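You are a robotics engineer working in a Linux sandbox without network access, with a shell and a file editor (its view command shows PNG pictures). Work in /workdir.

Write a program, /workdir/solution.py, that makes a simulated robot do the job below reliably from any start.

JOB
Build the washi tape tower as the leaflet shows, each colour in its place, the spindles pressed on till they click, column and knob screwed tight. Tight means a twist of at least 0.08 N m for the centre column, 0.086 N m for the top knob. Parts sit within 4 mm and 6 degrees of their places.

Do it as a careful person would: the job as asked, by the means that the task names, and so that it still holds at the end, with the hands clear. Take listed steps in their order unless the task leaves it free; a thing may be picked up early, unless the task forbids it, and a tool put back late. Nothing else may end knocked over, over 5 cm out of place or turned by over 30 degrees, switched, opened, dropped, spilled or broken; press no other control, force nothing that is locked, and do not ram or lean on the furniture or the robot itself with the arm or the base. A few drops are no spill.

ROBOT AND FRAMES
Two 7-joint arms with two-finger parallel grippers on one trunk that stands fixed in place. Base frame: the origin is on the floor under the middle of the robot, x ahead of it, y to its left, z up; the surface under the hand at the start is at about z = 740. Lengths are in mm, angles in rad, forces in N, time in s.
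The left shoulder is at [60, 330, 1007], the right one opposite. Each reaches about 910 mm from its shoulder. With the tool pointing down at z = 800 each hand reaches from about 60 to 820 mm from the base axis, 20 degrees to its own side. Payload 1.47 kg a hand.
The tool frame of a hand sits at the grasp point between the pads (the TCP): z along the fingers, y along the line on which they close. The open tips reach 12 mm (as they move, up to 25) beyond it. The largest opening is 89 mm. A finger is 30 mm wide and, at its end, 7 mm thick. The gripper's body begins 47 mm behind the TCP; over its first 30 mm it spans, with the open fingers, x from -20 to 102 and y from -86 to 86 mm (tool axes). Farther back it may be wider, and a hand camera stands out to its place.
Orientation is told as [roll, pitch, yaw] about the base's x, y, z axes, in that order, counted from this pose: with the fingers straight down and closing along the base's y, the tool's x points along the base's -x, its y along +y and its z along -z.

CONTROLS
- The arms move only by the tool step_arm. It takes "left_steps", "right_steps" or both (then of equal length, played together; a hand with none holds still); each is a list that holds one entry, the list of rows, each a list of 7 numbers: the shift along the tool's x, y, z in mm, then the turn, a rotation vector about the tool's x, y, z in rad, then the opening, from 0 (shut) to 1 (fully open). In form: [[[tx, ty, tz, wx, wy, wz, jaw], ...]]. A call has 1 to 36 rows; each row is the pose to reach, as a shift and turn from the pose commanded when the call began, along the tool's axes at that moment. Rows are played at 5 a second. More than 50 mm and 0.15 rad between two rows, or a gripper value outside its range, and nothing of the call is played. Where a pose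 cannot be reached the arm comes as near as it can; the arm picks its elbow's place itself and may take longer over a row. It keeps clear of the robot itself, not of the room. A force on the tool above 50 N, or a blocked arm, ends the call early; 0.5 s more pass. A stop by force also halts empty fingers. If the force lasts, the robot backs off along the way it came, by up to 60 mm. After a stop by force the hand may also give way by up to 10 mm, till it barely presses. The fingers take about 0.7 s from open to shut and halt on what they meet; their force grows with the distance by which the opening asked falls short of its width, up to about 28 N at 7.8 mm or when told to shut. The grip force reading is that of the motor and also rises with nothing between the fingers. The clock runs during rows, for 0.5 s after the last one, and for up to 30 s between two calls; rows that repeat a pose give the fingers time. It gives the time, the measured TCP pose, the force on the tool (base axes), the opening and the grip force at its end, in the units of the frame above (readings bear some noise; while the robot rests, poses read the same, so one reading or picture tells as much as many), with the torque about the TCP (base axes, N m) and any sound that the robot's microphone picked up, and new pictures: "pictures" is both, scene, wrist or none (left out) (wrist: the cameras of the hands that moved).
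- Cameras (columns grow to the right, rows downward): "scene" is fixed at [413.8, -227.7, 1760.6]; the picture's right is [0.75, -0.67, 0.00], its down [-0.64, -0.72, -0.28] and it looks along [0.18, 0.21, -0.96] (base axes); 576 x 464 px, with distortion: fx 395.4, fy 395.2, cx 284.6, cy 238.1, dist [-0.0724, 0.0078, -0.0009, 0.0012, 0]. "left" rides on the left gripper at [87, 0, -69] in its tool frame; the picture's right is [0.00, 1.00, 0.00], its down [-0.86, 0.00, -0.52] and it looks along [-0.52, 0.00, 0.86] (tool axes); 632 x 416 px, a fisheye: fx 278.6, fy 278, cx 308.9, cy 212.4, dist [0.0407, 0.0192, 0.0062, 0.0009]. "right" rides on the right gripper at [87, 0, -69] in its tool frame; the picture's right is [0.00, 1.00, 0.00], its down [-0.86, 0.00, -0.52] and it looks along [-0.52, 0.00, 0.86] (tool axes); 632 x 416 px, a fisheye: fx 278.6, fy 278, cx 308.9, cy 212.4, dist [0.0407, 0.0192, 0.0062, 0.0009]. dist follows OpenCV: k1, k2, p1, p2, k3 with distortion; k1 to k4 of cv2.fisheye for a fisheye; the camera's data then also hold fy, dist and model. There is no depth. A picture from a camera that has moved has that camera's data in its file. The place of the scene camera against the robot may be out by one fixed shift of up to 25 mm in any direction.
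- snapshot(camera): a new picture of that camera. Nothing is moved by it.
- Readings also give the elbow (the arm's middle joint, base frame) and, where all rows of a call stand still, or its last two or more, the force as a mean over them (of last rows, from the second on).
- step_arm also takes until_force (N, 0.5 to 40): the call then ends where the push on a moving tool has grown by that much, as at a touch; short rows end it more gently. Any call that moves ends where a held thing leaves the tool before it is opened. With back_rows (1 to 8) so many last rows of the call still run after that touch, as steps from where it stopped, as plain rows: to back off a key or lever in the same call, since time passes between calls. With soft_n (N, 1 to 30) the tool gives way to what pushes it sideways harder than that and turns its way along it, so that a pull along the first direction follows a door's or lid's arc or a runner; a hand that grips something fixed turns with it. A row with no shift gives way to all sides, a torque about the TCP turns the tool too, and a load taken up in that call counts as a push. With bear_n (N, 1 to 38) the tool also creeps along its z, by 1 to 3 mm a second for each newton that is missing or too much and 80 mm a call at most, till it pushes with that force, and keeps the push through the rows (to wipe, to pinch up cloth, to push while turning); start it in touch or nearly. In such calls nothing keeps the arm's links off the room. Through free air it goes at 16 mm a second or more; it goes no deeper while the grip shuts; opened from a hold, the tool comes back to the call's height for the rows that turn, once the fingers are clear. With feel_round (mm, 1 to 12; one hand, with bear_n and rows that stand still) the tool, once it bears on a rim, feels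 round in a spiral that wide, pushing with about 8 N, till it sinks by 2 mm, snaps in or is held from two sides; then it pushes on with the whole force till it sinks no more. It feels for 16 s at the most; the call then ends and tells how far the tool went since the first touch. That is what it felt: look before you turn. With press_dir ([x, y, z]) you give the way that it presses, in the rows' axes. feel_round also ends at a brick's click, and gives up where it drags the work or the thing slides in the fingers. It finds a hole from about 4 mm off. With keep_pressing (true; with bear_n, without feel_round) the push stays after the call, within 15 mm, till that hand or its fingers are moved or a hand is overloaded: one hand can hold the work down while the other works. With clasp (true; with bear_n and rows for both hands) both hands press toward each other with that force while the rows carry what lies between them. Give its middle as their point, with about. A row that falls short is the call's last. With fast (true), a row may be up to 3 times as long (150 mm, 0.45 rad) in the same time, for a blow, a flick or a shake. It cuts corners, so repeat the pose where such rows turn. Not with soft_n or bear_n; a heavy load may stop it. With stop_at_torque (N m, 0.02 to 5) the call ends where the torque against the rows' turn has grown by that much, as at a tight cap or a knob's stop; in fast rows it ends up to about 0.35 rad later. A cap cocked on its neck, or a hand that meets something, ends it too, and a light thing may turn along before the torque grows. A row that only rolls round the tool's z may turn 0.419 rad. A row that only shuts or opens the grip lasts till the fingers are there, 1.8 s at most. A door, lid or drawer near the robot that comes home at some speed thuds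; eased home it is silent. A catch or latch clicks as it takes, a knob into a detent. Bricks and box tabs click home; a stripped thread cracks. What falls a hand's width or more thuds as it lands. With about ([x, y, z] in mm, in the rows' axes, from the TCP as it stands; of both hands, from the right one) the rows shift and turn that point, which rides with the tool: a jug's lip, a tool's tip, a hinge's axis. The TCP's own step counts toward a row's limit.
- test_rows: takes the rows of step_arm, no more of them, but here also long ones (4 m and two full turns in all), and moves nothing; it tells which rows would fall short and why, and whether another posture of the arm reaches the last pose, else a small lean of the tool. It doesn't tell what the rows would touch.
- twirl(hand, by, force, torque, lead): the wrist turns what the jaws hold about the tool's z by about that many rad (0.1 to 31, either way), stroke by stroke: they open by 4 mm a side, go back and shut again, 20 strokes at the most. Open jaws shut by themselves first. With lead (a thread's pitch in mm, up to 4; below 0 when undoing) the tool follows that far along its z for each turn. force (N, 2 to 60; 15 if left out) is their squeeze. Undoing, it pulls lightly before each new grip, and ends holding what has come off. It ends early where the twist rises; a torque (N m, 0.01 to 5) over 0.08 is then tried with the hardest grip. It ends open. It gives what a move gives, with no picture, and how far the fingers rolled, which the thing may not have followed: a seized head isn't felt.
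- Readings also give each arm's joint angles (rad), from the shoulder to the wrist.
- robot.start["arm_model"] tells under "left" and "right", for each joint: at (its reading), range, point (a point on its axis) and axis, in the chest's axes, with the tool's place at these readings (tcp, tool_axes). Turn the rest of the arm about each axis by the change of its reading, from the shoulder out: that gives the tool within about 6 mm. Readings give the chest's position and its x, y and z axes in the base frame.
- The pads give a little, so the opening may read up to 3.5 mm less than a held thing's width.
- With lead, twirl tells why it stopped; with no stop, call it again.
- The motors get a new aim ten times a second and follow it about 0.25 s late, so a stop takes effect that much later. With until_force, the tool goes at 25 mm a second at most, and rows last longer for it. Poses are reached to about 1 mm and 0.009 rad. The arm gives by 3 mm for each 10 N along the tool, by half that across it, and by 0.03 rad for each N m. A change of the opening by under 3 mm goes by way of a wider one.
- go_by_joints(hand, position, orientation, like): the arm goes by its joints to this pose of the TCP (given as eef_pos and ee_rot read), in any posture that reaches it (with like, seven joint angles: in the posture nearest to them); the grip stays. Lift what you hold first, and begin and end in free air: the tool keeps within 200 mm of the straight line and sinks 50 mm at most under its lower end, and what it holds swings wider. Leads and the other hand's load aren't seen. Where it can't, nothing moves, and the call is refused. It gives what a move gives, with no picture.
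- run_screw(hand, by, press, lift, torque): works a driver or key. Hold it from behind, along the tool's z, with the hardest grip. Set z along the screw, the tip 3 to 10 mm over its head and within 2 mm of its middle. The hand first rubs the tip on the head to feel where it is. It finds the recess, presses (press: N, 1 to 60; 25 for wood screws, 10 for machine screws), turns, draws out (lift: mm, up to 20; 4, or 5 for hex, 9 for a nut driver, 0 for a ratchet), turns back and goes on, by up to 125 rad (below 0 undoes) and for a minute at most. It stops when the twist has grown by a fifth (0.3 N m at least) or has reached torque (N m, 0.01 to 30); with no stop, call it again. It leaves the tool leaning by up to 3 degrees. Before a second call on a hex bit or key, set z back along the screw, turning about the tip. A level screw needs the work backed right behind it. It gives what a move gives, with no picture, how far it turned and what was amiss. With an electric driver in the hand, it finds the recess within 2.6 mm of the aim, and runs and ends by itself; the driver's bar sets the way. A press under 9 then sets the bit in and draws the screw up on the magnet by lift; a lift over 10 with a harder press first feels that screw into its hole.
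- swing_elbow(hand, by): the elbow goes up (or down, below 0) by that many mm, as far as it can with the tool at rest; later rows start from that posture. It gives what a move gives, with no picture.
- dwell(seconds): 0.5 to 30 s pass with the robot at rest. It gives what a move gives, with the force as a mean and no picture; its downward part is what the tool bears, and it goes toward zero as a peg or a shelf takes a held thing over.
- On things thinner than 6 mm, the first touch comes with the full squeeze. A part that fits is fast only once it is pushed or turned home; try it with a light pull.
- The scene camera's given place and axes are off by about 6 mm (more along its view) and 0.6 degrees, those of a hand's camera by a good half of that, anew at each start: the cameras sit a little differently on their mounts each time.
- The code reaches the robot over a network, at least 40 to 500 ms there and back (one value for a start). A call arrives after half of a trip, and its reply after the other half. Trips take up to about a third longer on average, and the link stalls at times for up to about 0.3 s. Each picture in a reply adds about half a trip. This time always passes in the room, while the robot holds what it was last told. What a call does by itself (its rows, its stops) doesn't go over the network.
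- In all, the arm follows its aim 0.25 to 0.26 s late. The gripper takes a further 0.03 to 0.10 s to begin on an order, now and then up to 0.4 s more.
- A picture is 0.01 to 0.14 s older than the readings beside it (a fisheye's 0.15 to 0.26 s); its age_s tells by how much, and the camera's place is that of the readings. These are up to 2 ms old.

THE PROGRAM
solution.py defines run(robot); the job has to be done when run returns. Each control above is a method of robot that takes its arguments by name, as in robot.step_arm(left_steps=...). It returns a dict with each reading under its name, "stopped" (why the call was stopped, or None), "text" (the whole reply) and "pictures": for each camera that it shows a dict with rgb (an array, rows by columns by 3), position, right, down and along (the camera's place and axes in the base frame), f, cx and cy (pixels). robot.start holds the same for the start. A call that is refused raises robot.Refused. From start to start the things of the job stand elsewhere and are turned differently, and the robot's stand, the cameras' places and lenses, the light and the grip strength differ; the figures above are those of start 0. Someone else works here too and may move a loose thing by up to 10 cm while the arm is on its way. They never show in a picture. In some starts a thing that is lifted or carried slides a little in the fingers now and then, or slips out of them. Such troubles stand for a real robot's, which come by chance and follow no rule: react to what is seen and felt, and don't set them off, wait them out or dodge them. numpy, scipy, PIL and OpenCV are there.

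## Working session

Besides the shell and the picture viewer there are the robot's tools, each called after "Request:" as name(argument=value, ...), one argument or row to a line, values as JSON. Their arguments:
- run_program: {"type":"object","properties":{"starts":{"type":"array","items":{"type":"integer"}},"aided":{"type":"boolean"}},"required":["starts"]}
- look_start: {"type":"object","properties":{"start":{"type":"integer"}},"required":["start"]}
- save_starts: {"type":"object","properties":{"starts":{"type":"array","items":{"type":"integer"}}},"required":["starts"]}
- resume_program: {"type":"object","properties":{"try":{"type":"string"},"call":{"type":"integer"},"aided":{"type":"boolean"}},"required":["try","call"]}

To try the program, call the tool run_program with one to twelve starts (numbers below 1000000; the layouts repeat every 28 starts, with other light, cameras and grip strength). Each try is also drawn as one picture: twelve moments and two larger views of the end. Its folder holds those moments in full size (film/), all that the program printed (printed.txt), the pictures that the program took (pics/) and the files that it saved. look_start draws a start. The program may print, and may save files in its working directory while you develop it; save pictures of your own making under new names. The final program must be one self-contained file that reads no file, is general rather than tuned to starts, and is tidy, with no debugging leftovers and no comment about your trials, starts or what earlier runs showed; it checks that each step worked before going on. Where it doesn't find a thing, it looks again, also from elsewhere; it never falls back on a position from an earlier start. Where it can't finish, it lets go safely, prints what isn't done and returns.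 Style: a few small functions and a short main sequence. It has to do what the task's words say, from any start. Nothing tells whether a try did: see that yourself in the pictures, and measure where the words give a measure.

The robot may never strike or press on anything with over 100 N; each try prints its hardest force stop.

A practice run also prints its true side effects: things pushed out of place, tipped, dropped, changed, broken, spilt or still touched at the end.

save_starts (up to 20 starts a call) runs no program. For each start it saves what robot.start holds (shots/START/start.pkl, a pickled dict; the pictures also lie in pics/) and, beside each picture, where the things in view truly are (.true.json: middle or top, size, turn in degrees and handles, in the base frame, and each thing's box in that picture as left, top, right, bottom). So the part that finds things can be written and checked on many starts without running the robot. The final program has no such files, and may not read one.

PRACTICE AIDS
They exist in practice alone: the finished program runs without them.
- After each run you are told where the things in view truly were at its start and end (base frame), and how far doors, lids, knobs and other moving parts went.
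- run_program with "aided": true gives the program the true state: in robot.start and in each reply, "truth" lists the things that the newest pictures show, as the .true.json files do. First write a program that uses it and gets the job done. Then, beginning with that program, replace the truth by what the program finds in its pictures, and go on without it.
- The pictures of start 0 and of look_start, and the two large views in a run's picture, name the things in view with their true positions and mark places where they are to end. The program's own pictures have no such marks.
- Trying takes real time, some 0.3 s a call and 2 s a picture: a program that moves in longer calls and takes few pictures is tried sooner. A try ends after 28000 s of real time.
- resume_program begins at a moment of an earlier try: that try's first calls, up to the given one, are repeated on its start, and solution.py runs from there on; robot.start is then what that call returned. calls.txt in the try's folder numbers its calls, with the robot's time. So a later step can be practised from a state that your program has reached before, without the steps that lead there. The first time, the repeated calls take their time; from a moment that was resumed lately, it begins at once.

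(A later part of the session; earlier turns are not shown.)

```bash
cd /workdir && cat src/30_view.py src/40_find.py src/45_parts.py
```

```text
# ---------------------------------------------------------------- pictures

def sample(image, pixels):
    pixels = np.float32(pixels)
    flat = pixels.reshape(-1, pixels.shape[-2], 2)
    return cv2.remap(image, flat, None, cv2.INTER_LINEAR).reshape(*pixels.shape[:-1], -1)


def nudge(change):
    return pose(change[:3], turn(change[3:6]))


class View:
    """One picture of a hand camera, with the pose and the opening of that hand."""

    def __init__(self, picture, hand):
        self.lens, self.hand, self.tool, self.opening = picture, hand, hand.pose, hand.width
        self.rgb = cv2.GaussianBlur(np.float32(picture["rgb"]), (0, 0), 0.6)
        self.set_mount(hand.mount)
        self.mask_gripper()

    def set_mount(self, mount):
        self.camera = self.tool @ mount
        self.eye = self.camera[:3, 3]

    def pixels(self, points):
        local = (points - self.eye) @ self.camera[:3, :3]
        side = np.hypot(local[..., 0], local[..., 1]) + 1e-9
        angle = np.arctan2(side, local[..., 2])
        scale = angle * np.polyval([*self.lens["dist"][::-1], 1], angle ** 2) / side
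        return local[..., :2] * scale[..., None] * [self.lens["f"], self.lens["fy"]] + [self.lens["cx"], self.lens["cy"]]

    def mask_gripper(self):
        """For each pixel, how far the camera sees before its own gripper is in the way."""
        height, width = self.rgb.shape[:2]
        depth = np.full((height, width), 5000, np.float32)
        points = apply(self.tool, finger_points(self.opening, 1.2))
        u, v = np.rint(self.pixels(points)).astype(int).T
        inside = (u >= 0) & (u < width) & (v >= 0) & (v < height)
        np.minimum.at(depth, (v[inside], u[inside]), np.linalg.norm(points - self.eye, axis=1)[inside])
        v, u = np.ogrid[:height, :width]
        depth[(np.hypot(u - self.lens["cx"], v - self.lens["cy"]) > 1.1 * self.lens["f"]) | (v > 0.9 * height) | (v < 2)] = 0
        self.free = cv2.erode(depth, np.ones((7, 7), np.uint8))

    def sees(self, points):
        return np.linalg.norm(points - self.eye, axis=-1) < sample(self.free, self.pixels(points))[..., 0]

    def colours(self, points):
        return sample(self.rgb, self.pixels(points)) / self.hand.white

    def outline(self, pieces, hiders=()):
        """Visible edges of the pieces (shape, pose), as points, directions and lengths."""
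        found = []
        for shape, place in pieces:
            edges = shape.outline(apply(np.linalg.inv(place), self.eye))
            found.append(np.column_stack([apply(place, edges[:, :3]), edges[:, 3:6] @ place[:3, :3].T, edges[:, 12]]))
        found = np.vstack(found)
        found = found[self.sees(found[:, :3]) & unhidden(found[:, :3], self.eye, [*pieces, *hiders])]
        return found[:, :3], found[:, 3:6], found[:, 6]

    def match(self, points, directions, reach):
        """The picture's edge next to each model edge: its pixel, its normal (per unit of reach) and its contrast."""
        start = self.pixels(points)
        normal = unit(self.pixels(points + 0.2 * directions) - start)[:, ::-1] * [1, -1]
        zoom = max(1.0, 0.8 * self.lens["f"] / np.linalg.norm(points[0] - self.eye))
        steps = np.arange(-int(2 * reach * zoom) - 2, int(2 * reach * zoom) + 3) / 2
        line = sample(self.rgb, start[:, None] + steps[:, None] * normal[:, None])
        slope = np.linalg.norm(line[:, 2:] - line[:, :-2], axis=2)
        before, here, after = slope[:, :-2], slope[:, 1:-1], slope[:, 2:]
        contrast = here / (line[:, 2:-2].mean(axis=2) + 25) * (here >= before) * (here > after)
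        best = np.arange(len(points)), np.argmax(np.minimum(contrast, 0.25) / (1 + (steps[2:-2] / steps[-3]) ** 2), axis=1)
        fraction = (after - before)[best] / np.maximum(2 * (2 * here - before - after)[best], 1e-6)
        offset = steps[2:-2][best[1]] + 0.5 * np.clip(fraction, -1, 1)
        return start + offset[:, None] * normal, normal / zoom, contrast[best]


def align(pieces, views, motion, spread, reaches=(4, 3, 2, 2), hiders=()):
    """Find the change that lays the pieces' edges on those in the pictures.

    motion(change) gives the pieces' displacement, and spread how large each entry of the change may be.
    Returns the change, the share of the outline that the pictures bear out, and that outline's length.
    """
    change = np.zeros(len(spread))
    for reach in reaches:
        matches, now = [], motion(change)
        for view in views:
            points, directions, lengths = view.outline([(shape, now @ place) for shape, place in pieces], hiders)
            if len(points) > 8:
                pixel, normal, contrast = view.match(points, directions, reach)
                matches.append((view, apply(np.linalg.inv(now), points), pixel, normal, contrast, lengths))
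        if not matches:
            return change, 0.0, 0.0

        def misfit(trial):
            moved = motion(trial)
            return np.concatenate([np.sum((view.pixels(apply(moved, points)) - pixel) * normal, axis=1)
                                   for view, points, pixel, normal, _, _ in matches])

        contrast, length = (np.concatenate([match[k] for match in matches]) for k in (4, 5))
        strength, error, step = np.minimum(contrast / 0.12, 1), misfit(change), np.zeros(len(spread))
        slopes = np.column_stack([misfit(change + 1e-3 * row) - error for row in np.diag(spread)]) * 1e3
        for _ in range(4):
            weight = strength / (1 + ((error + slopes @ step) / (0.3 * reach)) ** 2) ** 2
            step = -np.linalg.solve(slopes.T @ (weight[:, None] * slopes) + np.eye(len(spread)),
                                    slopes.T @ (weight * error) + change / spread)
        change = change + step * spread
    support = np.average(strength * np.exp(-((error + slopes @ step) / 0.8) ** 2), weights=length)
    return change, support, length.sum()


def refined(shape, place, views, spread, axes=np.eye(3), **options):
    """The pose of one shape that fits the pictures, as align rates it; it shifts along and turns about these axes."""
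    frame = pose(apply(place, shape.middle), axes)
    back = np.linalg.inv(frame)
    change, *rating = align([(shape, place)], views, lambda change: frame @ nudge(change) @ back, spread, **options)
    return frame @ nudge(change) @ back @ place, *rating
# ---------------------------------------------------------------- finding things

COLOURS = {
    "light wood": (0.66, 0.57, 0.43), "dark wood": (0.37, 0.28, 0.22), "brass": (0.78, 0.63, 0.26),
    "purple": (0.56, 0.40, 0.76), "green": (0.38, 0.66, 0.44), "red": (0.84, 0.35, 0.35),
    "pink": (0.93, 0.67, 0.81), "white": (1.0, 1.0, 1.0), "orange": (0.93, 0.62, 0.36),
    "black": (0.30, 0.30, 0.31), "blue": (0.36, 0.51, 0.82), "yellow": (0.98, 0.90, 0.46), "mat": (0.54, 0.59, 0.62)}
TABLE_TOP, MAT_TOP, LEAFLET_SLOPE, LEAFLET_WIDTH = 740.0, 749.0, np.radians(60.4), 420.0
LEAFLET_PICTURES = ((149, 85), (25, 83), (-125, 69))  # middle and width of those in its lowest row
CELL, LAYERS = 2.0, np.array([4.0, 8.0, 14.0, 22.0, 36.0, 50.0])


def likeness(colours, name):
    """How well white-balanced colours (0 to 1) fit a named one; shade and pallor count less than hue."""
    level, wanted = colours.mean(axis=-1) + 1e-3, np.array(COLOURS[name], np.float32)
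    tint, wanted_tint = colours / level[..., None] - 1, wanted / wanted.mean() - 1
    strength = np.linalg.norm(wanted_tint)
    along = tint @ unit(wanted_tint)
    across = np.sum(tint ** 2, axis=-1) - along ** 2
    shade = np.log(level / wanted.mean())
    shade = np.maximum(shade, shade / 2) if name == "dark wood" else shade
    shade = 4 * np.maximum(-shade, 0) if name == "white" else (shade / 0.4) ** 2
    return np.exp(-0.5 * (across / (0.05 + 0.08 * strength) ** 2 + shade
                          + ((along - strength) / (0.05 + 0.3 * strength)) ** 2))


def cells_of(low, high, height=0.0):
    x, y = np.meshgrid(np.arange(low[0], high[0], CELL), np.arange(low[1], high[1], CELL), indexing="ij")
    return np.stack([x, y, np.full_like(x, height)], -1)


def table_white(views):
    """The table's colour in these pictures: the brightest fifth of the work area."""
    cells = cells_of((300, -480), (800, 480), TABLE_TOP)[::4, ::4]
    seen = [sample(view.rgb, view.pixels(cells))[view.sees(cells)] for view in views]
    return np.median([np.median(rgb[rgb.sum(1) >= np.percentile(rgb.sum(1), 80)], axis=0) for rgb in seen], axis=0)


def votes(views, cells, names):
    """For each colour, the share of the pictures that show it at each of these points."""
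    total, count = np.zeros((len(names), *cells.shape[:-1]), np.float32), 0.2
    for view in views:
        pixels, seen = np.float32(view.pixels(cells)), view.sees(cells)
        count = count + seen
        for share, name in zip(total, names):
            share += seen * sample(likeness(np.float32(view.rgb / view.hand.white), name), pixels)[..., 0]
    return dict(zip(names, total / np.float32(count)))


def find_mat(views):
    """The near right and the far left corner of the mat."""
    cells = cells_of((300, -600), (950, 600), MAT_TOP)
    mat = votes(views, cells, ["mat"])["mat"] > 0.5
    rows, columns = (np.flatnonzero(share > 0.45 * share.max()) for share in (mat.mean(1), mat.mean(0)))
    return cells[rows[0], columns[0], :2] - 1, cells[rows[-1], columns[-1], :2] + 1


def find_leaflet(views, mat):
    """The pose of the middle of the leaflet's foot: where the pictures agree best on its print."""
    rise = np.array([np.cos(LEAFLET_SLOPE), 0, np.sin(LEAFLET_SLOPE)])
    sheet = np.arange(10, 110, 3.0)[:, None, None] * rise + np.arange(-360, 361, 3.0)[:, None] * np.array([0, 1, 0])

    def agreement(place):
        points = apply(place, sheet)
        prints = [view.colours(points).mean(axis=2) for view in views]
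        prints = [(grey - cv2.blur(grey, (5, 5))) * view.sees(points) for grey, view in zip(prints, views)]
        return np.mean(np.sum(prints, 0) ** 2 - np.sum(np.square(prints), 0), axis=0)

    place = pose((mat[1][0] + 48, (mat[0][1] + mat[1][1]) / 2, TABLE_TOP))
    for gaps, angles in ((np.arange(-48, 49, 4), np.arange(-4, 5) * 0.03), (np.arange(-2, 3), np.arange(-2, 3) * 0.008)):
        place = max((place @ pose((gap, 0, 0), turn(UP * angle)) for gap in gaps for angle in angles),
                    key=lambda place: agreement(place).sum())
    points, across = apply(place, sheet[2:18]), sheet[0, :, 1]
    seen = sum(view.sees(points) for view in views)
    paper = sum(view.colours(points).min(axis=2) * view.sees(points) for view in views).sum(0) / (seen.sum(0) + 1e-6)
    pictures = sum(abs(across - middle) < width / 2 for middle, width in LEAFLET_PICTURES)
    pattern = (pictures - 0.57) * (abs(across) < LEAFLET_WIDTH / 2)
    return place @ pose((0, across[np.argmin(np.correlate(paper, pattern, "same") + 99 * (abs(across) > 150))], 0))


def find_base(views):
    """The likeliest pose of the base, from its wooden rim, with its x axis towards the green disc."""
    cells = cells_of((350, -400), (900, 400), MAT_TOP + BASE_HEIGHT)
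    beyond = np.linalg.norm(cells_of((-96, -96), (97, 97)), axis=-1) - BASE.radius
    rim, around = abs(beyond + 5) < 4, abs(beyond - 8) < 4
    score = cv2.filter2D(votes(views, cells, ["light wood"])["light wood"], -1, rim / rim.sum() - around / around.sum())
    middle = cells.reshape(-1, 3)[score.argmax()] - UP * BASE_HEIGHT
    places = [pose(middle, turn(UP * angle)) for angle in np.radians(np.arange(0, 360, 2))]
    discs = [votes(views, np.array([apply(place @ peg, 21 * ring(24)) for place in places]), [disc])[disc].mean(axis=1)
             for disc, peg in PEG_PLACES.items()]
    return places[np.argmax(ndimage.gaussian_filter1d(np.sum(discs, axis=0), 2, mode="wrap"))]
# ---------------------------------------------------------------- loose parts

def leaning(tilt, count):
    return [turn(UP * angle) @ turn([0, tilt, 0]) for angle in np.arange(count) * 2 * np.pi / count]


ATTITUDES = {
    COLUMN: [np.eye(3)] + leaning(np.pi / 2, 24), SPINDLE: [np.eye(3)] + leaning(np.pi / 2, 24),
    ROLL: [np.eye(3)] + leaning(0.3, 4) + leaning(np.pi / 2, 12)[:6],
    COLLAR: [np.eye(3)] + leaning(0.45, 4) + leaning(np.pi / 2, 8)[:4],
    CROWN: [turn(UP * angle) for angle in np.arange(20) * THIRDS[1] / 20],
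    KNOB: [np.eye(3), turn([0, np.pi, 0])] + leaning(0.6, 4) + leaning(np.pi / 2, 8)}
ALL_ROUND = [axes for tilt in np.arange(7) * np.pi / 6 for axes in leaning(tilt, int(1 + 15 * np.sin(tilt)))]


class Part:
    """A shape of some colour at a pose; for a part that was found, how well and in which views."""

    def __init__(self, shape, colour, place, quality=1.0, views=()):
        self.shape, self.colour, self.place, self.quality, self.views = shape, colour, place, quality, views

    def moved(self, by):
        return Part(self.shape, self.colour, by @ self.place)

    @property
    def name(self):
        return f"{self.colour} roll" if self.shape is ROLL else self.shape.name

    @property
    def piece(self):
        return self.shape, self.place

    @property
    def middle(self):
        return apply(self.place, self.shape.middle)

    @property
    def kind(self):
        return self.shape, self.colour

    def covers(self, points):
        """Which points of the ground lie too near for another part's middle."""
        cores = apply(self.place, self.shape.middle + np.arange(0, self.shape.arms + 1, 10)[:, None, None] * heading(THIRDS))
        return np.any([np.linalg.norm((points - core)[..., :2], axis=-1) < 20
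                       for core in np.unique(cores.reshape(-1, 3), axis=0)], axis=0)

    def overlaps(self, other):
        return any(a.shape.contains(apply(np.linalg.inv(a.place) @ b.place, b.shape.skin)).mean() > 0.06
                   for a, b in ((self, other), (other, self))) or np.linalg.norm(self.middle - other.middle) < 17


def resting(shape, axes, point):
    """The pose of a shape in this attitude with its middle over a point of the ground."""
    lowest = ((shape.corners - shape.middle) @ axes[2]).min()
    return pose(point - UP * lowest - axes @ shape.middle, axes)


def stencil(shape, axes, pale):
    """Weights for the layers of colour votes: positive inside the shape, negative close around it.

    Of a part as pale as the table only the top stands out."""
    half = np.ceil((shape.reach + 8) / CELL) * CELL
    cells = cells_of((-half, -half), (half + 1, half + 1)) + LAYERS[:, None, None, None] * UP
    inside = shape.contains(apply(np.linalg.inv(resting(shape, axes, np.zeros(3))), cells))
    inside &= cells[..., 2] > 10 * pale
    near, far = (ndimage.binary_dilation(inside, np.ones((1, 3, 3)), steps) for steps in (2 - pale, 4 - pale))
    around = far & ~near
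    return np.float32(inside / inside.sum() - around / around.sum())


def guesses(shape, colour, shares, ground, count):
    """Lists of likely poses for each of the places where the colour votes look most like the shape."""
    attitudes = ATTITUDES[shape]
    scores = np.array([sum(cv2.filter2D(share, -1, layer) for share, layer in zip(shares, weights) if layer.any())
                       for weights in (stencil(shape, axes, colour == "white") for axes in attitudes)])
    best = scores.max(axis=0) * np.isfinite(ground[..., 2])
    peaks = np.argwhere((best == ndimage.maximum_filter(best, 13)) & (best > max(0.08, 0.3 * best.max())))
    for row, column in sorted(peaks, key=lambda peak: -best[tuple(peak)])[:count]:
        window = np.s_[max(row - 3, 0):row + 4, max(column - 3, 0):column + 4]
        local, cells = scores[:, window[0], window[1]].reshape(len(scores), -1), ground[window].reshape(-1, 3)
        likely = np.argsort(-local.max(axis=1))[:5]
        tries = [(likely[0] if shape is CROWN else 0, height) for height in np.unique(cells[np.isfinite(cells[:, 2]), 2])]
        tries += [(k, ground[row, column, 2]) for k in likely]
        yield [resting(shape, attitudes[k], np.r_[cells[local[k].argmax(), :2], height]) for k, height in dict.fromkeys(tries)]


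def colour_fit(shape, colour, place, views, shaded=False):
    """How well the visible surface of a shape at this pose has this colour; under the hand it may lie in shade."""
    coloured = (np.hypot(*shape.skin[:, :2].T) > {ROLL: 18, COLUMN: 5}.get(shape, 0))
    points, normals = apply(place, shape.skin[coloured]), shape.normals[coloured] @ place[:3, :3].T
    lights = np.array([1.0, 0.6][:1 + shaded])[:, None, None]
    total, weight = 0.0, 1e-6
    for view in views:
        facing = np.maximum(np.sum(unit(view.eye - points) * normals, axis=1), 0) * view.sees(points)
        total, weight = total + likeness(view.colours(points) / lights, colour) @ facing, weight + facing.sum()
    return np.max(total / weight)


def best_views(views, point, count=3):
    around = point + np.vstack([25 * ring(6), [0, 0, 0]])
    return sorted((view for view in views if view.sees(around).mean() > 0.5),
                  key=lambda view: np.linalg.norm(view.eye - point) / view.sees(around).mean() ** 2)[:count]


def fitted(shape, colour, places, views):
    """The part that results from the best of these first guesses; standing level counts as most likely."""
    views = best_views(views, apply(places[0], shape.middle))

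    def attempt(place, free, reaches):
        spread = [3, 3, 2, 0.15, 0.15, 0.15] if free else [3, 3, 0.1, 1e-4, 1e-4, 0.15]
        place, support, length = refined(shape, place, views, spread, reaches=reaches)
        likely = np.sqrt(colour_fit(shape, colour, place, views))
        return (support - 0.25) * length * likely, place, support * likely

    def best(starts, free, reaches):
        return sorted((attempt(place, free, reaches) for place in starts), key=lambda found: -found[0])

    standing = [place for place in places if tilt_of(place) < 0.01][:2]
    level = best([shifted(place, by) for place in standing for by in [0 * UP, *5 * ring(4)]], False, (6, 4, 2, 2))[0]
    rough = best([level[1], *places[1:]], True, (5, 3, 2))
    if shape is KNOB:  # so nearly round that its colour tells little of its attitude
        middle = apply(rough[0][1], shape.middle)
        rough = rough[:1] + best([pose(middle - axes @ shape.middle, axes) for axes in ALL_ROUND], True, (5, 3, 2))
    free = best([found[1] for found in rough[:4]], True, (3, 2, 2))[0]
    return Part(shape, colour, *(level if level[0] > 0.88 * free[0] else free)[1:], views)


def find_parts(views, kinds, ground, known=(), least=0.26):
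    """Look for parts of these kinds (shape, colour) that rest on the ground, apart from the known ones."""
    shares = votes(views, np.nan_to_num(ground, nan=TABLE_TOP) + LAYERS[:, None, None, None] * UP, list({kind[1] for kind in kinds}))
    found, ground = [], ground.copy()
    for shape, colour in sorted(dict.fromkeys(kinds), key=lambda kind: (kind[1] in ("white", "black"), -kind[0].reach)):
        wanted = kinds.count((shape, colour))
        for part in [*known, *found]:
            ground[part.covers(ground), 2] = np.nan
        candidates = [fitted(shape, colour, places, views)
                      for places in guesses(shape, colour, shares[colour], ground, wanted + 3)]
        for part in sorted(candidates, key=lambda part: -part.quality):
            if wanted and part.quality > least and not any(map(part.overlaps, [*known, *found])):
                found.append(part)
                wanted -= 1
    return found
```

```bash
cd /workdir && cat src/50_bench.py src/60_plan.py
```

```text
# ---------------------------------------------------------------- the work place

STACKS = {"purple": ("purple", "pink", "black"), "green": ("green", "white", "blue"), "red": ("red", "orange", "yellow")}
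STEPS = ([Part(COLUMN, "dark wood", pose(UP * BASE_HEIGHT))]
         + [Part(SPINDLE, "light wood", PEG_PLACES[disc]) for disc in STACKS]
         + [Part(ROLL, STACKS[disc][level], shifted(PEG_PLACES[disc], UP * level * ROLL.height))
            for level in range(3) for disc in STACKS]
         + [Part(CROWN, "dark wood", pose(UP * 80.1)), Part(COLLAR, "brass", pose(UP * 89.3)),
            Part(KNOB, "dark wood", pose(UP * 98.5))])
PEGS = [Part(PEG, "light wood", place) for place in PEG_PLACES.values()]
SURVEY = (((480, 340, 1000), 0.25), ((690, 330, 980), 0.5), ((660, 90, 980), 0.5), ((480, 90, 1000), 0.25))
MAP_LOW, MAP_HIGH = np.array([100, -750]), np.array([1150, 750])
LEVEL_SPREAD = [5, 5, 0.05, 1e-4, 1e-4, 0.08]


def cell_index(points):
    index = np.rint((points[..., :2] - MAP_LOW) / CELL).astype(int)
    return tuple(np.moveaxis(np.clip(index, 0, (MAP_HIGH - MAP_LOW) // int(CELL) - 1), -1, 0))


def floor_map(mat, leaflet):
    """Cells at the height of the table, the mat, the leaflet, the things behind it and the side wall."""
    cells = cells_of(MAP_LOW, MAP_HIGH, TABLE_TOP)
    sheet = apply(np.linalg.inv(leaflet), cells)
    beyond = sheet[..., 0] - 80 * (abs(sheet[..., 1]) > LEAFLET_WIDTH / 2 + 4)
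    cells[..., 2] += np.maximum(beyond, 0) * np.tan(LEAFLET_SLOPE) + 1000 * (cells[..., 1] < mat[0][1] - 290)
    cells[np.all((cells[..., :2] > mat[0]) & (cells[..., :2] < mat[1]), axis=-1), 2] = MAT_TOP
    return cells


class Bench:
    """What is known of the work place: its furniture, the tower so far and the loose parts."""

    def __init__(self, robot):
        self.hands = [Hand(robot, side) for side in ("left", "right")]
        self.built, self.loose, self.active = [], [], self.hands[1]
        self.base = self.mat = self.floor = None
        self.focus = np.array([500.0, 0.0, TABLE_TOP])
        self.round, self.chance = 0, np.random.default_rng(0)
        self.survey_spins = itertools.cycle((0.0, 0.55, -0.55))

    def whim(self):
        """A random share in the choice of poses, so that a step that drags on is not tried the same way again."""
        return 0.1 * max(self.round - 2, 0) * self.chance.random()

    def use(self, hand):
        """Only one hand works at a time; the other one waits at its side."""
        if self.active is not hand:
            self.active.park()
        self.active = hand
        return hand

    def tower(self, base=None):
        base = self.base if base is None else base
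        return [Part(BASE, "light wood", base)] + [step.moved(base) for step in self.built + PEGS]

    def missing(self):
        """The kinds of the parts that are still needed and whose places are not known."""
        kinds = [step.kind for step in STEPS if step not in self.built]
        for part in self.loose + [hand.load for hand in self.hands if hand.load]:
            kinds.remove(part.kind)
        return kinds

    def clear_height(self):
        """The height above which nothing stands in the way."""
        return 16 + max(apply(part.place, part.shape.corners)[:, 2].max() for part in self.tower() + self.loose)

    def heights(self, without=None):
        """Maps of the highest thing over each cell, with a narrow and with a wide margin."""
        top = np.float32(self.floor[..., 2])
        for part in self.tower() + self.loose:
            if part is not without:
                points = apply(part.place, part.shape.corners)
                np.maximum.at(top, cell_index(points), points[:, 2])
        top = cv2.morphologyEx(top, cv2.MORPH_CLOSE, np.ones((3, 3), np.uint8))
        return [cv2.dilate(top, cv2.getStructuringElement(cv2.MORPH_ELLIPSE, (size, size))) for size in (3, 11)]

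    def ground(self, low, high):
        """The cells between two corners, at the height where a part could rest, or at none."""
        low, high = np.maximum(low, self.mat[0] - (250, 290)), np.minimum(high, self.mat[1] + (130, 290))
        rows, columns = cell_index(np.array([low, high]))
        cells = self.floor[slice(*rows), slice(*columns)].copy()
        cells[..., 2] = np.where(cells[..., 2] == MAT_TOP, MAT_TOP, np.where(cells[..., 2] < 755, TABLE_TOP, np.nan))
        cells[np.linalg.norm((cells - self.base[:3, 3])[..., :2], axis=-1) < BASE.radius, 2] = MAT_TOP + BASE_HEIGHT
        return cells

    def overview(self):
        """Pictures of the whole table, from other places than the last time."""
        views, spin = [], next(self.survey_spins)
        for hand in self.hands:
            self.use(hand)
            views += [hand.look(hand.reaching_out([x, hand.sign * y - 50 * spin, z], lean, spin), 930, opening=FULL_OPENING)
                      for (x, y, z), lean in SURVEY]
        return views

    def get_bearings(self):
        """Find the furniture, the base and all parts, and calibrate the cameras on the way."""
        views = self.overview()
        for hand in self.hands:
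            hand.white = table_white([view for view in views if view.hand is hand])
        self.base = refined(BASE, find_base(views), views, LEVEL_SPREAD, reaches=(8, 6, 4, 3))[0]
        for hand in reversed(self.hands):
            self.calibrate(self.use(hand), [view for view in views if view.hand is hand])
        self.mat = find_mat(views)
        self.floor = floor_map(self.mat, find_leaflet([view for view in views if view.tool[0, 3] > 600], self.mat))
        self.search_table(views)
        if self.missing():
            self.search_table()

    def calibrate(self, hand, views):
        """Find how the camera sits on the hand, from pictures of the base at different spins."""
        over = hand.raised(hand.reaching_out(self.base[:3, 3]), 1000)[:3, 3] * [1, 1, 0] + UP * 885
        views = views + [hand.look(hand.reaching_out(over, 0, spin), 885) for spin in (-2.0, 0.0, 2.0)]
        mount, base, back = hand.mount, self.base, np.linalg.inv(self.base)

        def motion(change):
            for view in views:
                view.set_mount(mount @ nudge(change[6:]))
            return base @ nudge(change) @ back

        change, support, _ = align([part.piece for part in self.tower()], views, motion,
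                                   LEVEL_SPREAD + [4, 4, 4, 0.01, 0.01, 0.01], reaches=(10, 8, 5, 3, 2, 2, 2))
        if support < 0.5:
            raise Setback(f"the {hand.side} camera's pictures of the base do not agree")
        self.base, hand.mount = motion(change) @ base, mount @ nudge(change[6:])
        for view in views:
            view.mask_gripper()

    def tower_at(self, base, views, hiders=()):
        """Whether the pictures show the tower at about this pose; if so, its pose is measured anew."""
        tower, back = self.tower(base), np.linalg.inv(base)
        firm = [part.piece for part in tower if part.shape not in (ROLL, COLLAR)]
        hiders = [*hiders, *(part.piece for part in tower + self.loose if part.shape in (ROLL, COLLAR))]
        change, support, _ = align(firm, views, lambda change: base @ nudge(change) @ back, LEVEL_SPREAD,
                                   reaches=(8, 5, 3, 2, 2), hiders=hiders)
        if support > 0.33:
            self.base = base @ nudge(change)
        return support > 0.33

    def search_table(self, views=None):
        if not views:
            views = self.overview()
            self.follow_tower(views)
        self.loose = []
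        self.loose = find_parts(views, self.missing(), self.ground(MAP_LOW, MAP_HIGH), self.tower())

    def follow_tower(self, views):
        return self.tower_at(self.base, views) or self.tower_at(find_base(views), views)

    def search_near(self, hand, point):
        """Look from three sides at what lies round a point; returns the pictures."""
        over = hand.raised(hand.reaching_out(point, 0.2), 960)[:3, 3]
        views = [hand.look(hand.reaching_out(over, 0.2, spin), 930, opening=None if hand.load else FULL_OPENING)
                 for spin in np.array([-1.2, 0.0, 1.2]) + 2 * self.whim()]
        if np.linalg.norm((point - self.base[:3, 3])[:2]) < 180:
            self.follow_tower(views)
        self.loose = [part for part in self.loose if np.abs(part.middle - point)[:2].max() > 130]
        self.loose += find_parts(views, self.missing(), self.ground(point[:2] - 170, point[:2] + 170),
                                 self.tower() + self.loose, 0.39)
        return views

    def still_there(self, part, view):
        """Check a part against a close picture and measure its pose anew."""
        level = abs(np.sin(2 * tilt_of(part.place))) < 0.04
        hiders = [other.piece for other in self.tower() + self.loose
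                  if other is not part and np.linalg.norm(other.middle - part.middle) < 150]
        spread = [2, 2, 0.1, 1e-4, 1e-4, 0.05] if level else [2, 2, 1, 0.04, 0.04, 0.05]
        place, support, _ = refined(part.shape, part.place, [view], spread, reaches=(5, 3, 2, 2), hiders=hiders)
        part.quality = support * np.sqrt(colour_fit(*part.kind, place, [view], shaded=True))
        if not level and np.linalg.norm((place - part.place)[:3, 3]) < 3:
            place = refined(part.shape, place, [view, view, *part.views], spread, reaches=(3, 2), hiders=hiders)[0]
        part.place = place
        return part.quality > 0.27

    def on_seat(self, step, view):
        """Whether a picture shows the step's part at its place on the tower."""
        part = step.moved(self.base)
        return self.still_there(part, view) and np.linalg.norm(part.middle - step.moved(self.base).middle) < 3
# ---------------------------------------------------------------- planning

# For each shape: its width in the fingers, the stretch of its axis on which the pads may bear,
# the point on it that the fingers go for, and how far they reach past that point.
HOLDS = {COLUMN: (18.0, (12, 56), 43.0, 12.0), SPINDLE: (28.0, (2, 52), 42.0, 12.0), ROLL: (43.5, (0, 15), 7.5, 9.0),
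         CROWN: (26.0, (0, 9.2), 4.6, 6.0), COLLAR: (23.5, (0, 9.2), 4.6, 6.0), KNOB: (29.6, (9, 22.5), 16.0, 9.0)}
TIP_MARGIN, RELEASE_GAP, CROWN_GRIP = 1.6, 9.0, 29.0
SCREWED = {COLUMN: 0.16, KNOB: 0.2}  # the twist to which they are tightened, N m
FASTENED = (COLUMN, SPINDLE, KNOB)


@functools.lru_cache(None)
def gripper_points(width, gap):
    return np.vstack([finger_points(width, 6), finger_points(width + gap, 6), GRIPPER_BODY])


def intrusion(top, tool, points):
    """How far the tool would have to rise for these of its points to clear the height map."""
    points = apply(tool, points)
    return (top[cell_index(points)] - points[:, 2]).max()


def bearing_length(shape, hold):
    """The length of the line along which the pads touch a part; hold is the tool's pose in the part's frame."""
    width, stretch, _, _ = HOLDS[shape]
    line = np.arange(*stretch, 0.5)[:, None] * UP + [CROWN_GRIP * (shape is CROWN), 0, 0]
    x, _, z = apply(np.linalg.inv(hold), line).T
    return 0.5 * np.sum((abs(x) < 14) & (z < fingertip(width) - 0.5) & (z > -10))


def spins(shape, start=0.0):
    """The turns about its own axis that leave a shape as it was."""
    return [pose(axes=turn(UP * angle)) for angle in (THIRDS if shape is CROWN else start + np.arange(24) * np.pi / 12)]


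@functools.lru_cache(None)
def holds(shape):
    """Poses of the tool in a part's frame, with the fingers closing along its y axis, and what speaks against each."""
    width, _, height, depth = HOLDS[shape]
    tips = np.array([[x, 0, fingertip(width)] for x in (-15, 15)])
    found = []
    for lean, aside, flip in itertools.product(np.arange(-15, 17) * np.pi / 16, (0, -5, 5, -10, 10), range(1 + (shape is CROWN))):
        hold = pose((CROWN_GRIP * (shape is CROWN), 0, height), turn([0, lean, 0]) @ turn(UP * np.pi * flip) @ POINTING_DOWN)
        hold = hold @ pose((aside, 0, depth - fingertip(width)))
        if abs(lean) < 0.9:
            hold = shifted(hold, UP * max(TIP_MARGIN - apply(hold, tips)[:, 2].min(), 0))
        if lean or not aside or shape not in SCREWED:
            found.append((hold, min(abs(lean), 1) + 0.03 * abs(aside) + 0.3 * flip))
    return found


def grasps(bench, part, maps, among=None):
    """The ways to pick a part up, the best first, as (hand, tool pose, the part in the tool's frame, finger gap)."""
    narrow, wide = maps
    width, stretch = HOLDS[part.shape][:2]
    enough = min(stretch[1] - stretch[0] - TIP_MARGIN, 22)
    across = np.cross(part.place[:3, 2], UP) @ part.place[:3, :3]
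    found = []
    for spin in spins(part.shape, np.arctan2(across[1], across[0])):
        frame = part.place @ spin
        for hold, cost in (among or holds(part.shape)) if abs(frame[2, 1]) < 0.45 else ():
            tool = frame @ hold
            for hand in [hand for hand in bench.hands if hand.can_reach(tool)]:
                for gap in (18.0, 8.0):
                    rise = max(intrusion(narrow, tool, gripper_points(width, gap)) + TIP_MARGIN, 0)
                    lifted = shifted(tool, UP * rise)
                    bearing = min(bearing_length(part.shape, np.linalg.inv(frame) @ lifted) / enough, 1)
                    crowding = np.clip(intrusion(wide, lifted, gripper_points(width, gap)), 0, 12) / 12
                    if bearing > 0.42:
                        found.append((cost + 3 * (1 - bearing) + 0.5 * crowding + 0.4 * (gap < 10) + abs(frame[2, 1])
                                      + strain(hand, lifted) + 0.15 * (hand is not bench.active) + bench.whim(),
                                      (hand, lifted, Part(*part.kind, np.linalg.inv(lifted) @ frame), gap)))
                    if rise < 0.5 and crowding == 0:
                        break
    return [grasp for _, grasp in sorted(found, key=lambda entry: entry[0])]


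def strain(hand, tool):
    """What speaks against a tool pose: lean, a stretched arm, a far side and much spin."""
    position, lean, spin = hand.split(tool)
    return (0.5 * lean @ lean + 0.3 * np.exp(-hand.slack(tool) / 15) + 0.02 * spin ** 2
            + 0.3 * min(hand.sign * hand.azimuth(position), 0) ** 2)


def shortfall(load, goal, top):
    """How far above its goal a held part is when the gripper meets the height map."""
    return max(intrusion(top, goal @ np.linalg.inv(load.place), gripper_points(HOLDS[load.shape][0], RELEASE_GAP)), 0)


def best_placing(bench, hand, load, goals, seat, maps, near):
    """Of these poses for a held part, the one that suits the hand best, coming from the tool pose near.

    On its seat a part takes less lean, and one that is to be screwed on must be in line with the wrist.
    One that already sits askew in the fingers may be let go a little early."""
    hold, found = np.linalg.inv(load.place), []
    if seat and (hold[2, 2] > -0.79 or load.shape in SCREWED and (hold[2, 2] > -0.9988 or abs(load.place[0, 3]) > 2.5)):
        return None
    allowance = 6.0 if load is hand.load and not (seat and load.shape in FASTENED) else 0.6
    for goal in goals:
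        tool = goal @ hold
        if hand.can_reach(tool) and (short := shortfall(load, goal, maps[0])) < allowance:
            crowding = np.clip(intrusion(maps[1], tool, gripper_points(HOLDS[load.shape][0] + 12, 0)), 0, 12) / 12
            spin = abs(hand.split(tool)[2] - hand.split(near)[2])
            found.append((strain(hand, tool) + 0.3 * short + 0.5 * crowding + 0.1 * spin + bench.whim(), goal))
    return next((goal for _, goal in sorted(found, key=lambda entry: entry[0])
                 if abs(goal[2, 2]) > 0.5 or can_be_righted(bench, Part(*load.kind, goal), maps)), None)


def can_be_righted(bench, part, maps):
    """Whether a lying part can be gripped from half way between above and its top, with some room to spare."""
    halfway = [entry for entry in holds(part.shape) if np.isclose(entry[0][2, 2], -np.sqrt(0.5))]
    return all(grasps(bench, part.moved(pose(by)), maps, halfway) for by in 8 * ring(3))


def free_spots(bench, part):
    """Points of level ground that both hands reach well, as far as can be from other things."""
    cells = bench.floor[cell_index(cells_of((360, -160), (680, 161))[::10, ::10])].reshape(-1, 3)
    around = bench.floor[cell_index(cells[:, None] + (75 if part.shape is CROWN else 40) * ring(8))]
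    cells = np.array([cell for cell in cells[np.ptp(around[..., 2], axis=1) == 0]
                      if all(hand.can_reach(hand.reaching_out(cell + 40 * UP)) for hand in bench.hands)])
    room = np.min([np.linalg.norm((cells - other.middle)[:, :2], axis=1) - other.shape.radius - other.shape.arms
                   - 0.3 * other.shape.height for other in bench.tower() + bench.loose if other is not part], axis=0)
    return cells[np.argsort(0.1 * abs(cells[:, 1]) - np.minimum(room, 110))[:3]]


def destinations(bench, part, step):
    """Sets of poses to which a part may go, the most wanted first, each with the step that it would finish.

    After the step's seat come free spots, where the part is put as nearly upright as one grip allows."""
    if step and step.kind == part.kind:
        yield [bench.base @ step.place @ spin for spin in spins(step.shape)], step
    spots = free_spots(bench, part)
    for tilts in ((0,), (-np.pi / 2, np.pi / 2), (np.pi,)):
        yield [resting(part.shape, turn(UP * angle) @ turn([0, tilt, 0]), spot)
               for spot in spots for tilt in tilts for angle in np.arange(16) * np.pi / 8], None


def plan_grasp(bench, part, step):
    """The best grasp among those that get the part to the most wanted destination, or None."""
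    maps = bench.heights(without=part)
    choices = grasps(bench, part, maps)
    for goals, seat in destinations(bench, part, step):
        tried = set()
        for hand, tool, load, gap in choices:
            key = hand, (load.place.round(1) + 0).tobytes()
            if key not in tried and best_placing(bench, hand, load, goals, seat, maps, tool) is not None:
                return hand, tool, load, gap
            tried.add(key)
    return None


def plan_placing(bench, hand, step):
    """The pose to which the hand takes what it holds, and the step that this finishes, if any.

    If nothing better can be done, the part is put on a free spot just as it hangs."""
    maps = bench.heights()
    for goals, seat in destinations(bench, hand.load, step):
        goal = best_placing(bench, hand, hand.load, goals, seat, maps, hand.pose)
        if goal is not None:
            return goal, seat
    spot = free_spots(bench, hand.load)[0]
    return resting(hand.load.shape, (hand.reaching_out(spot) @ hand.load.place)[:3, :3], spot), None
```

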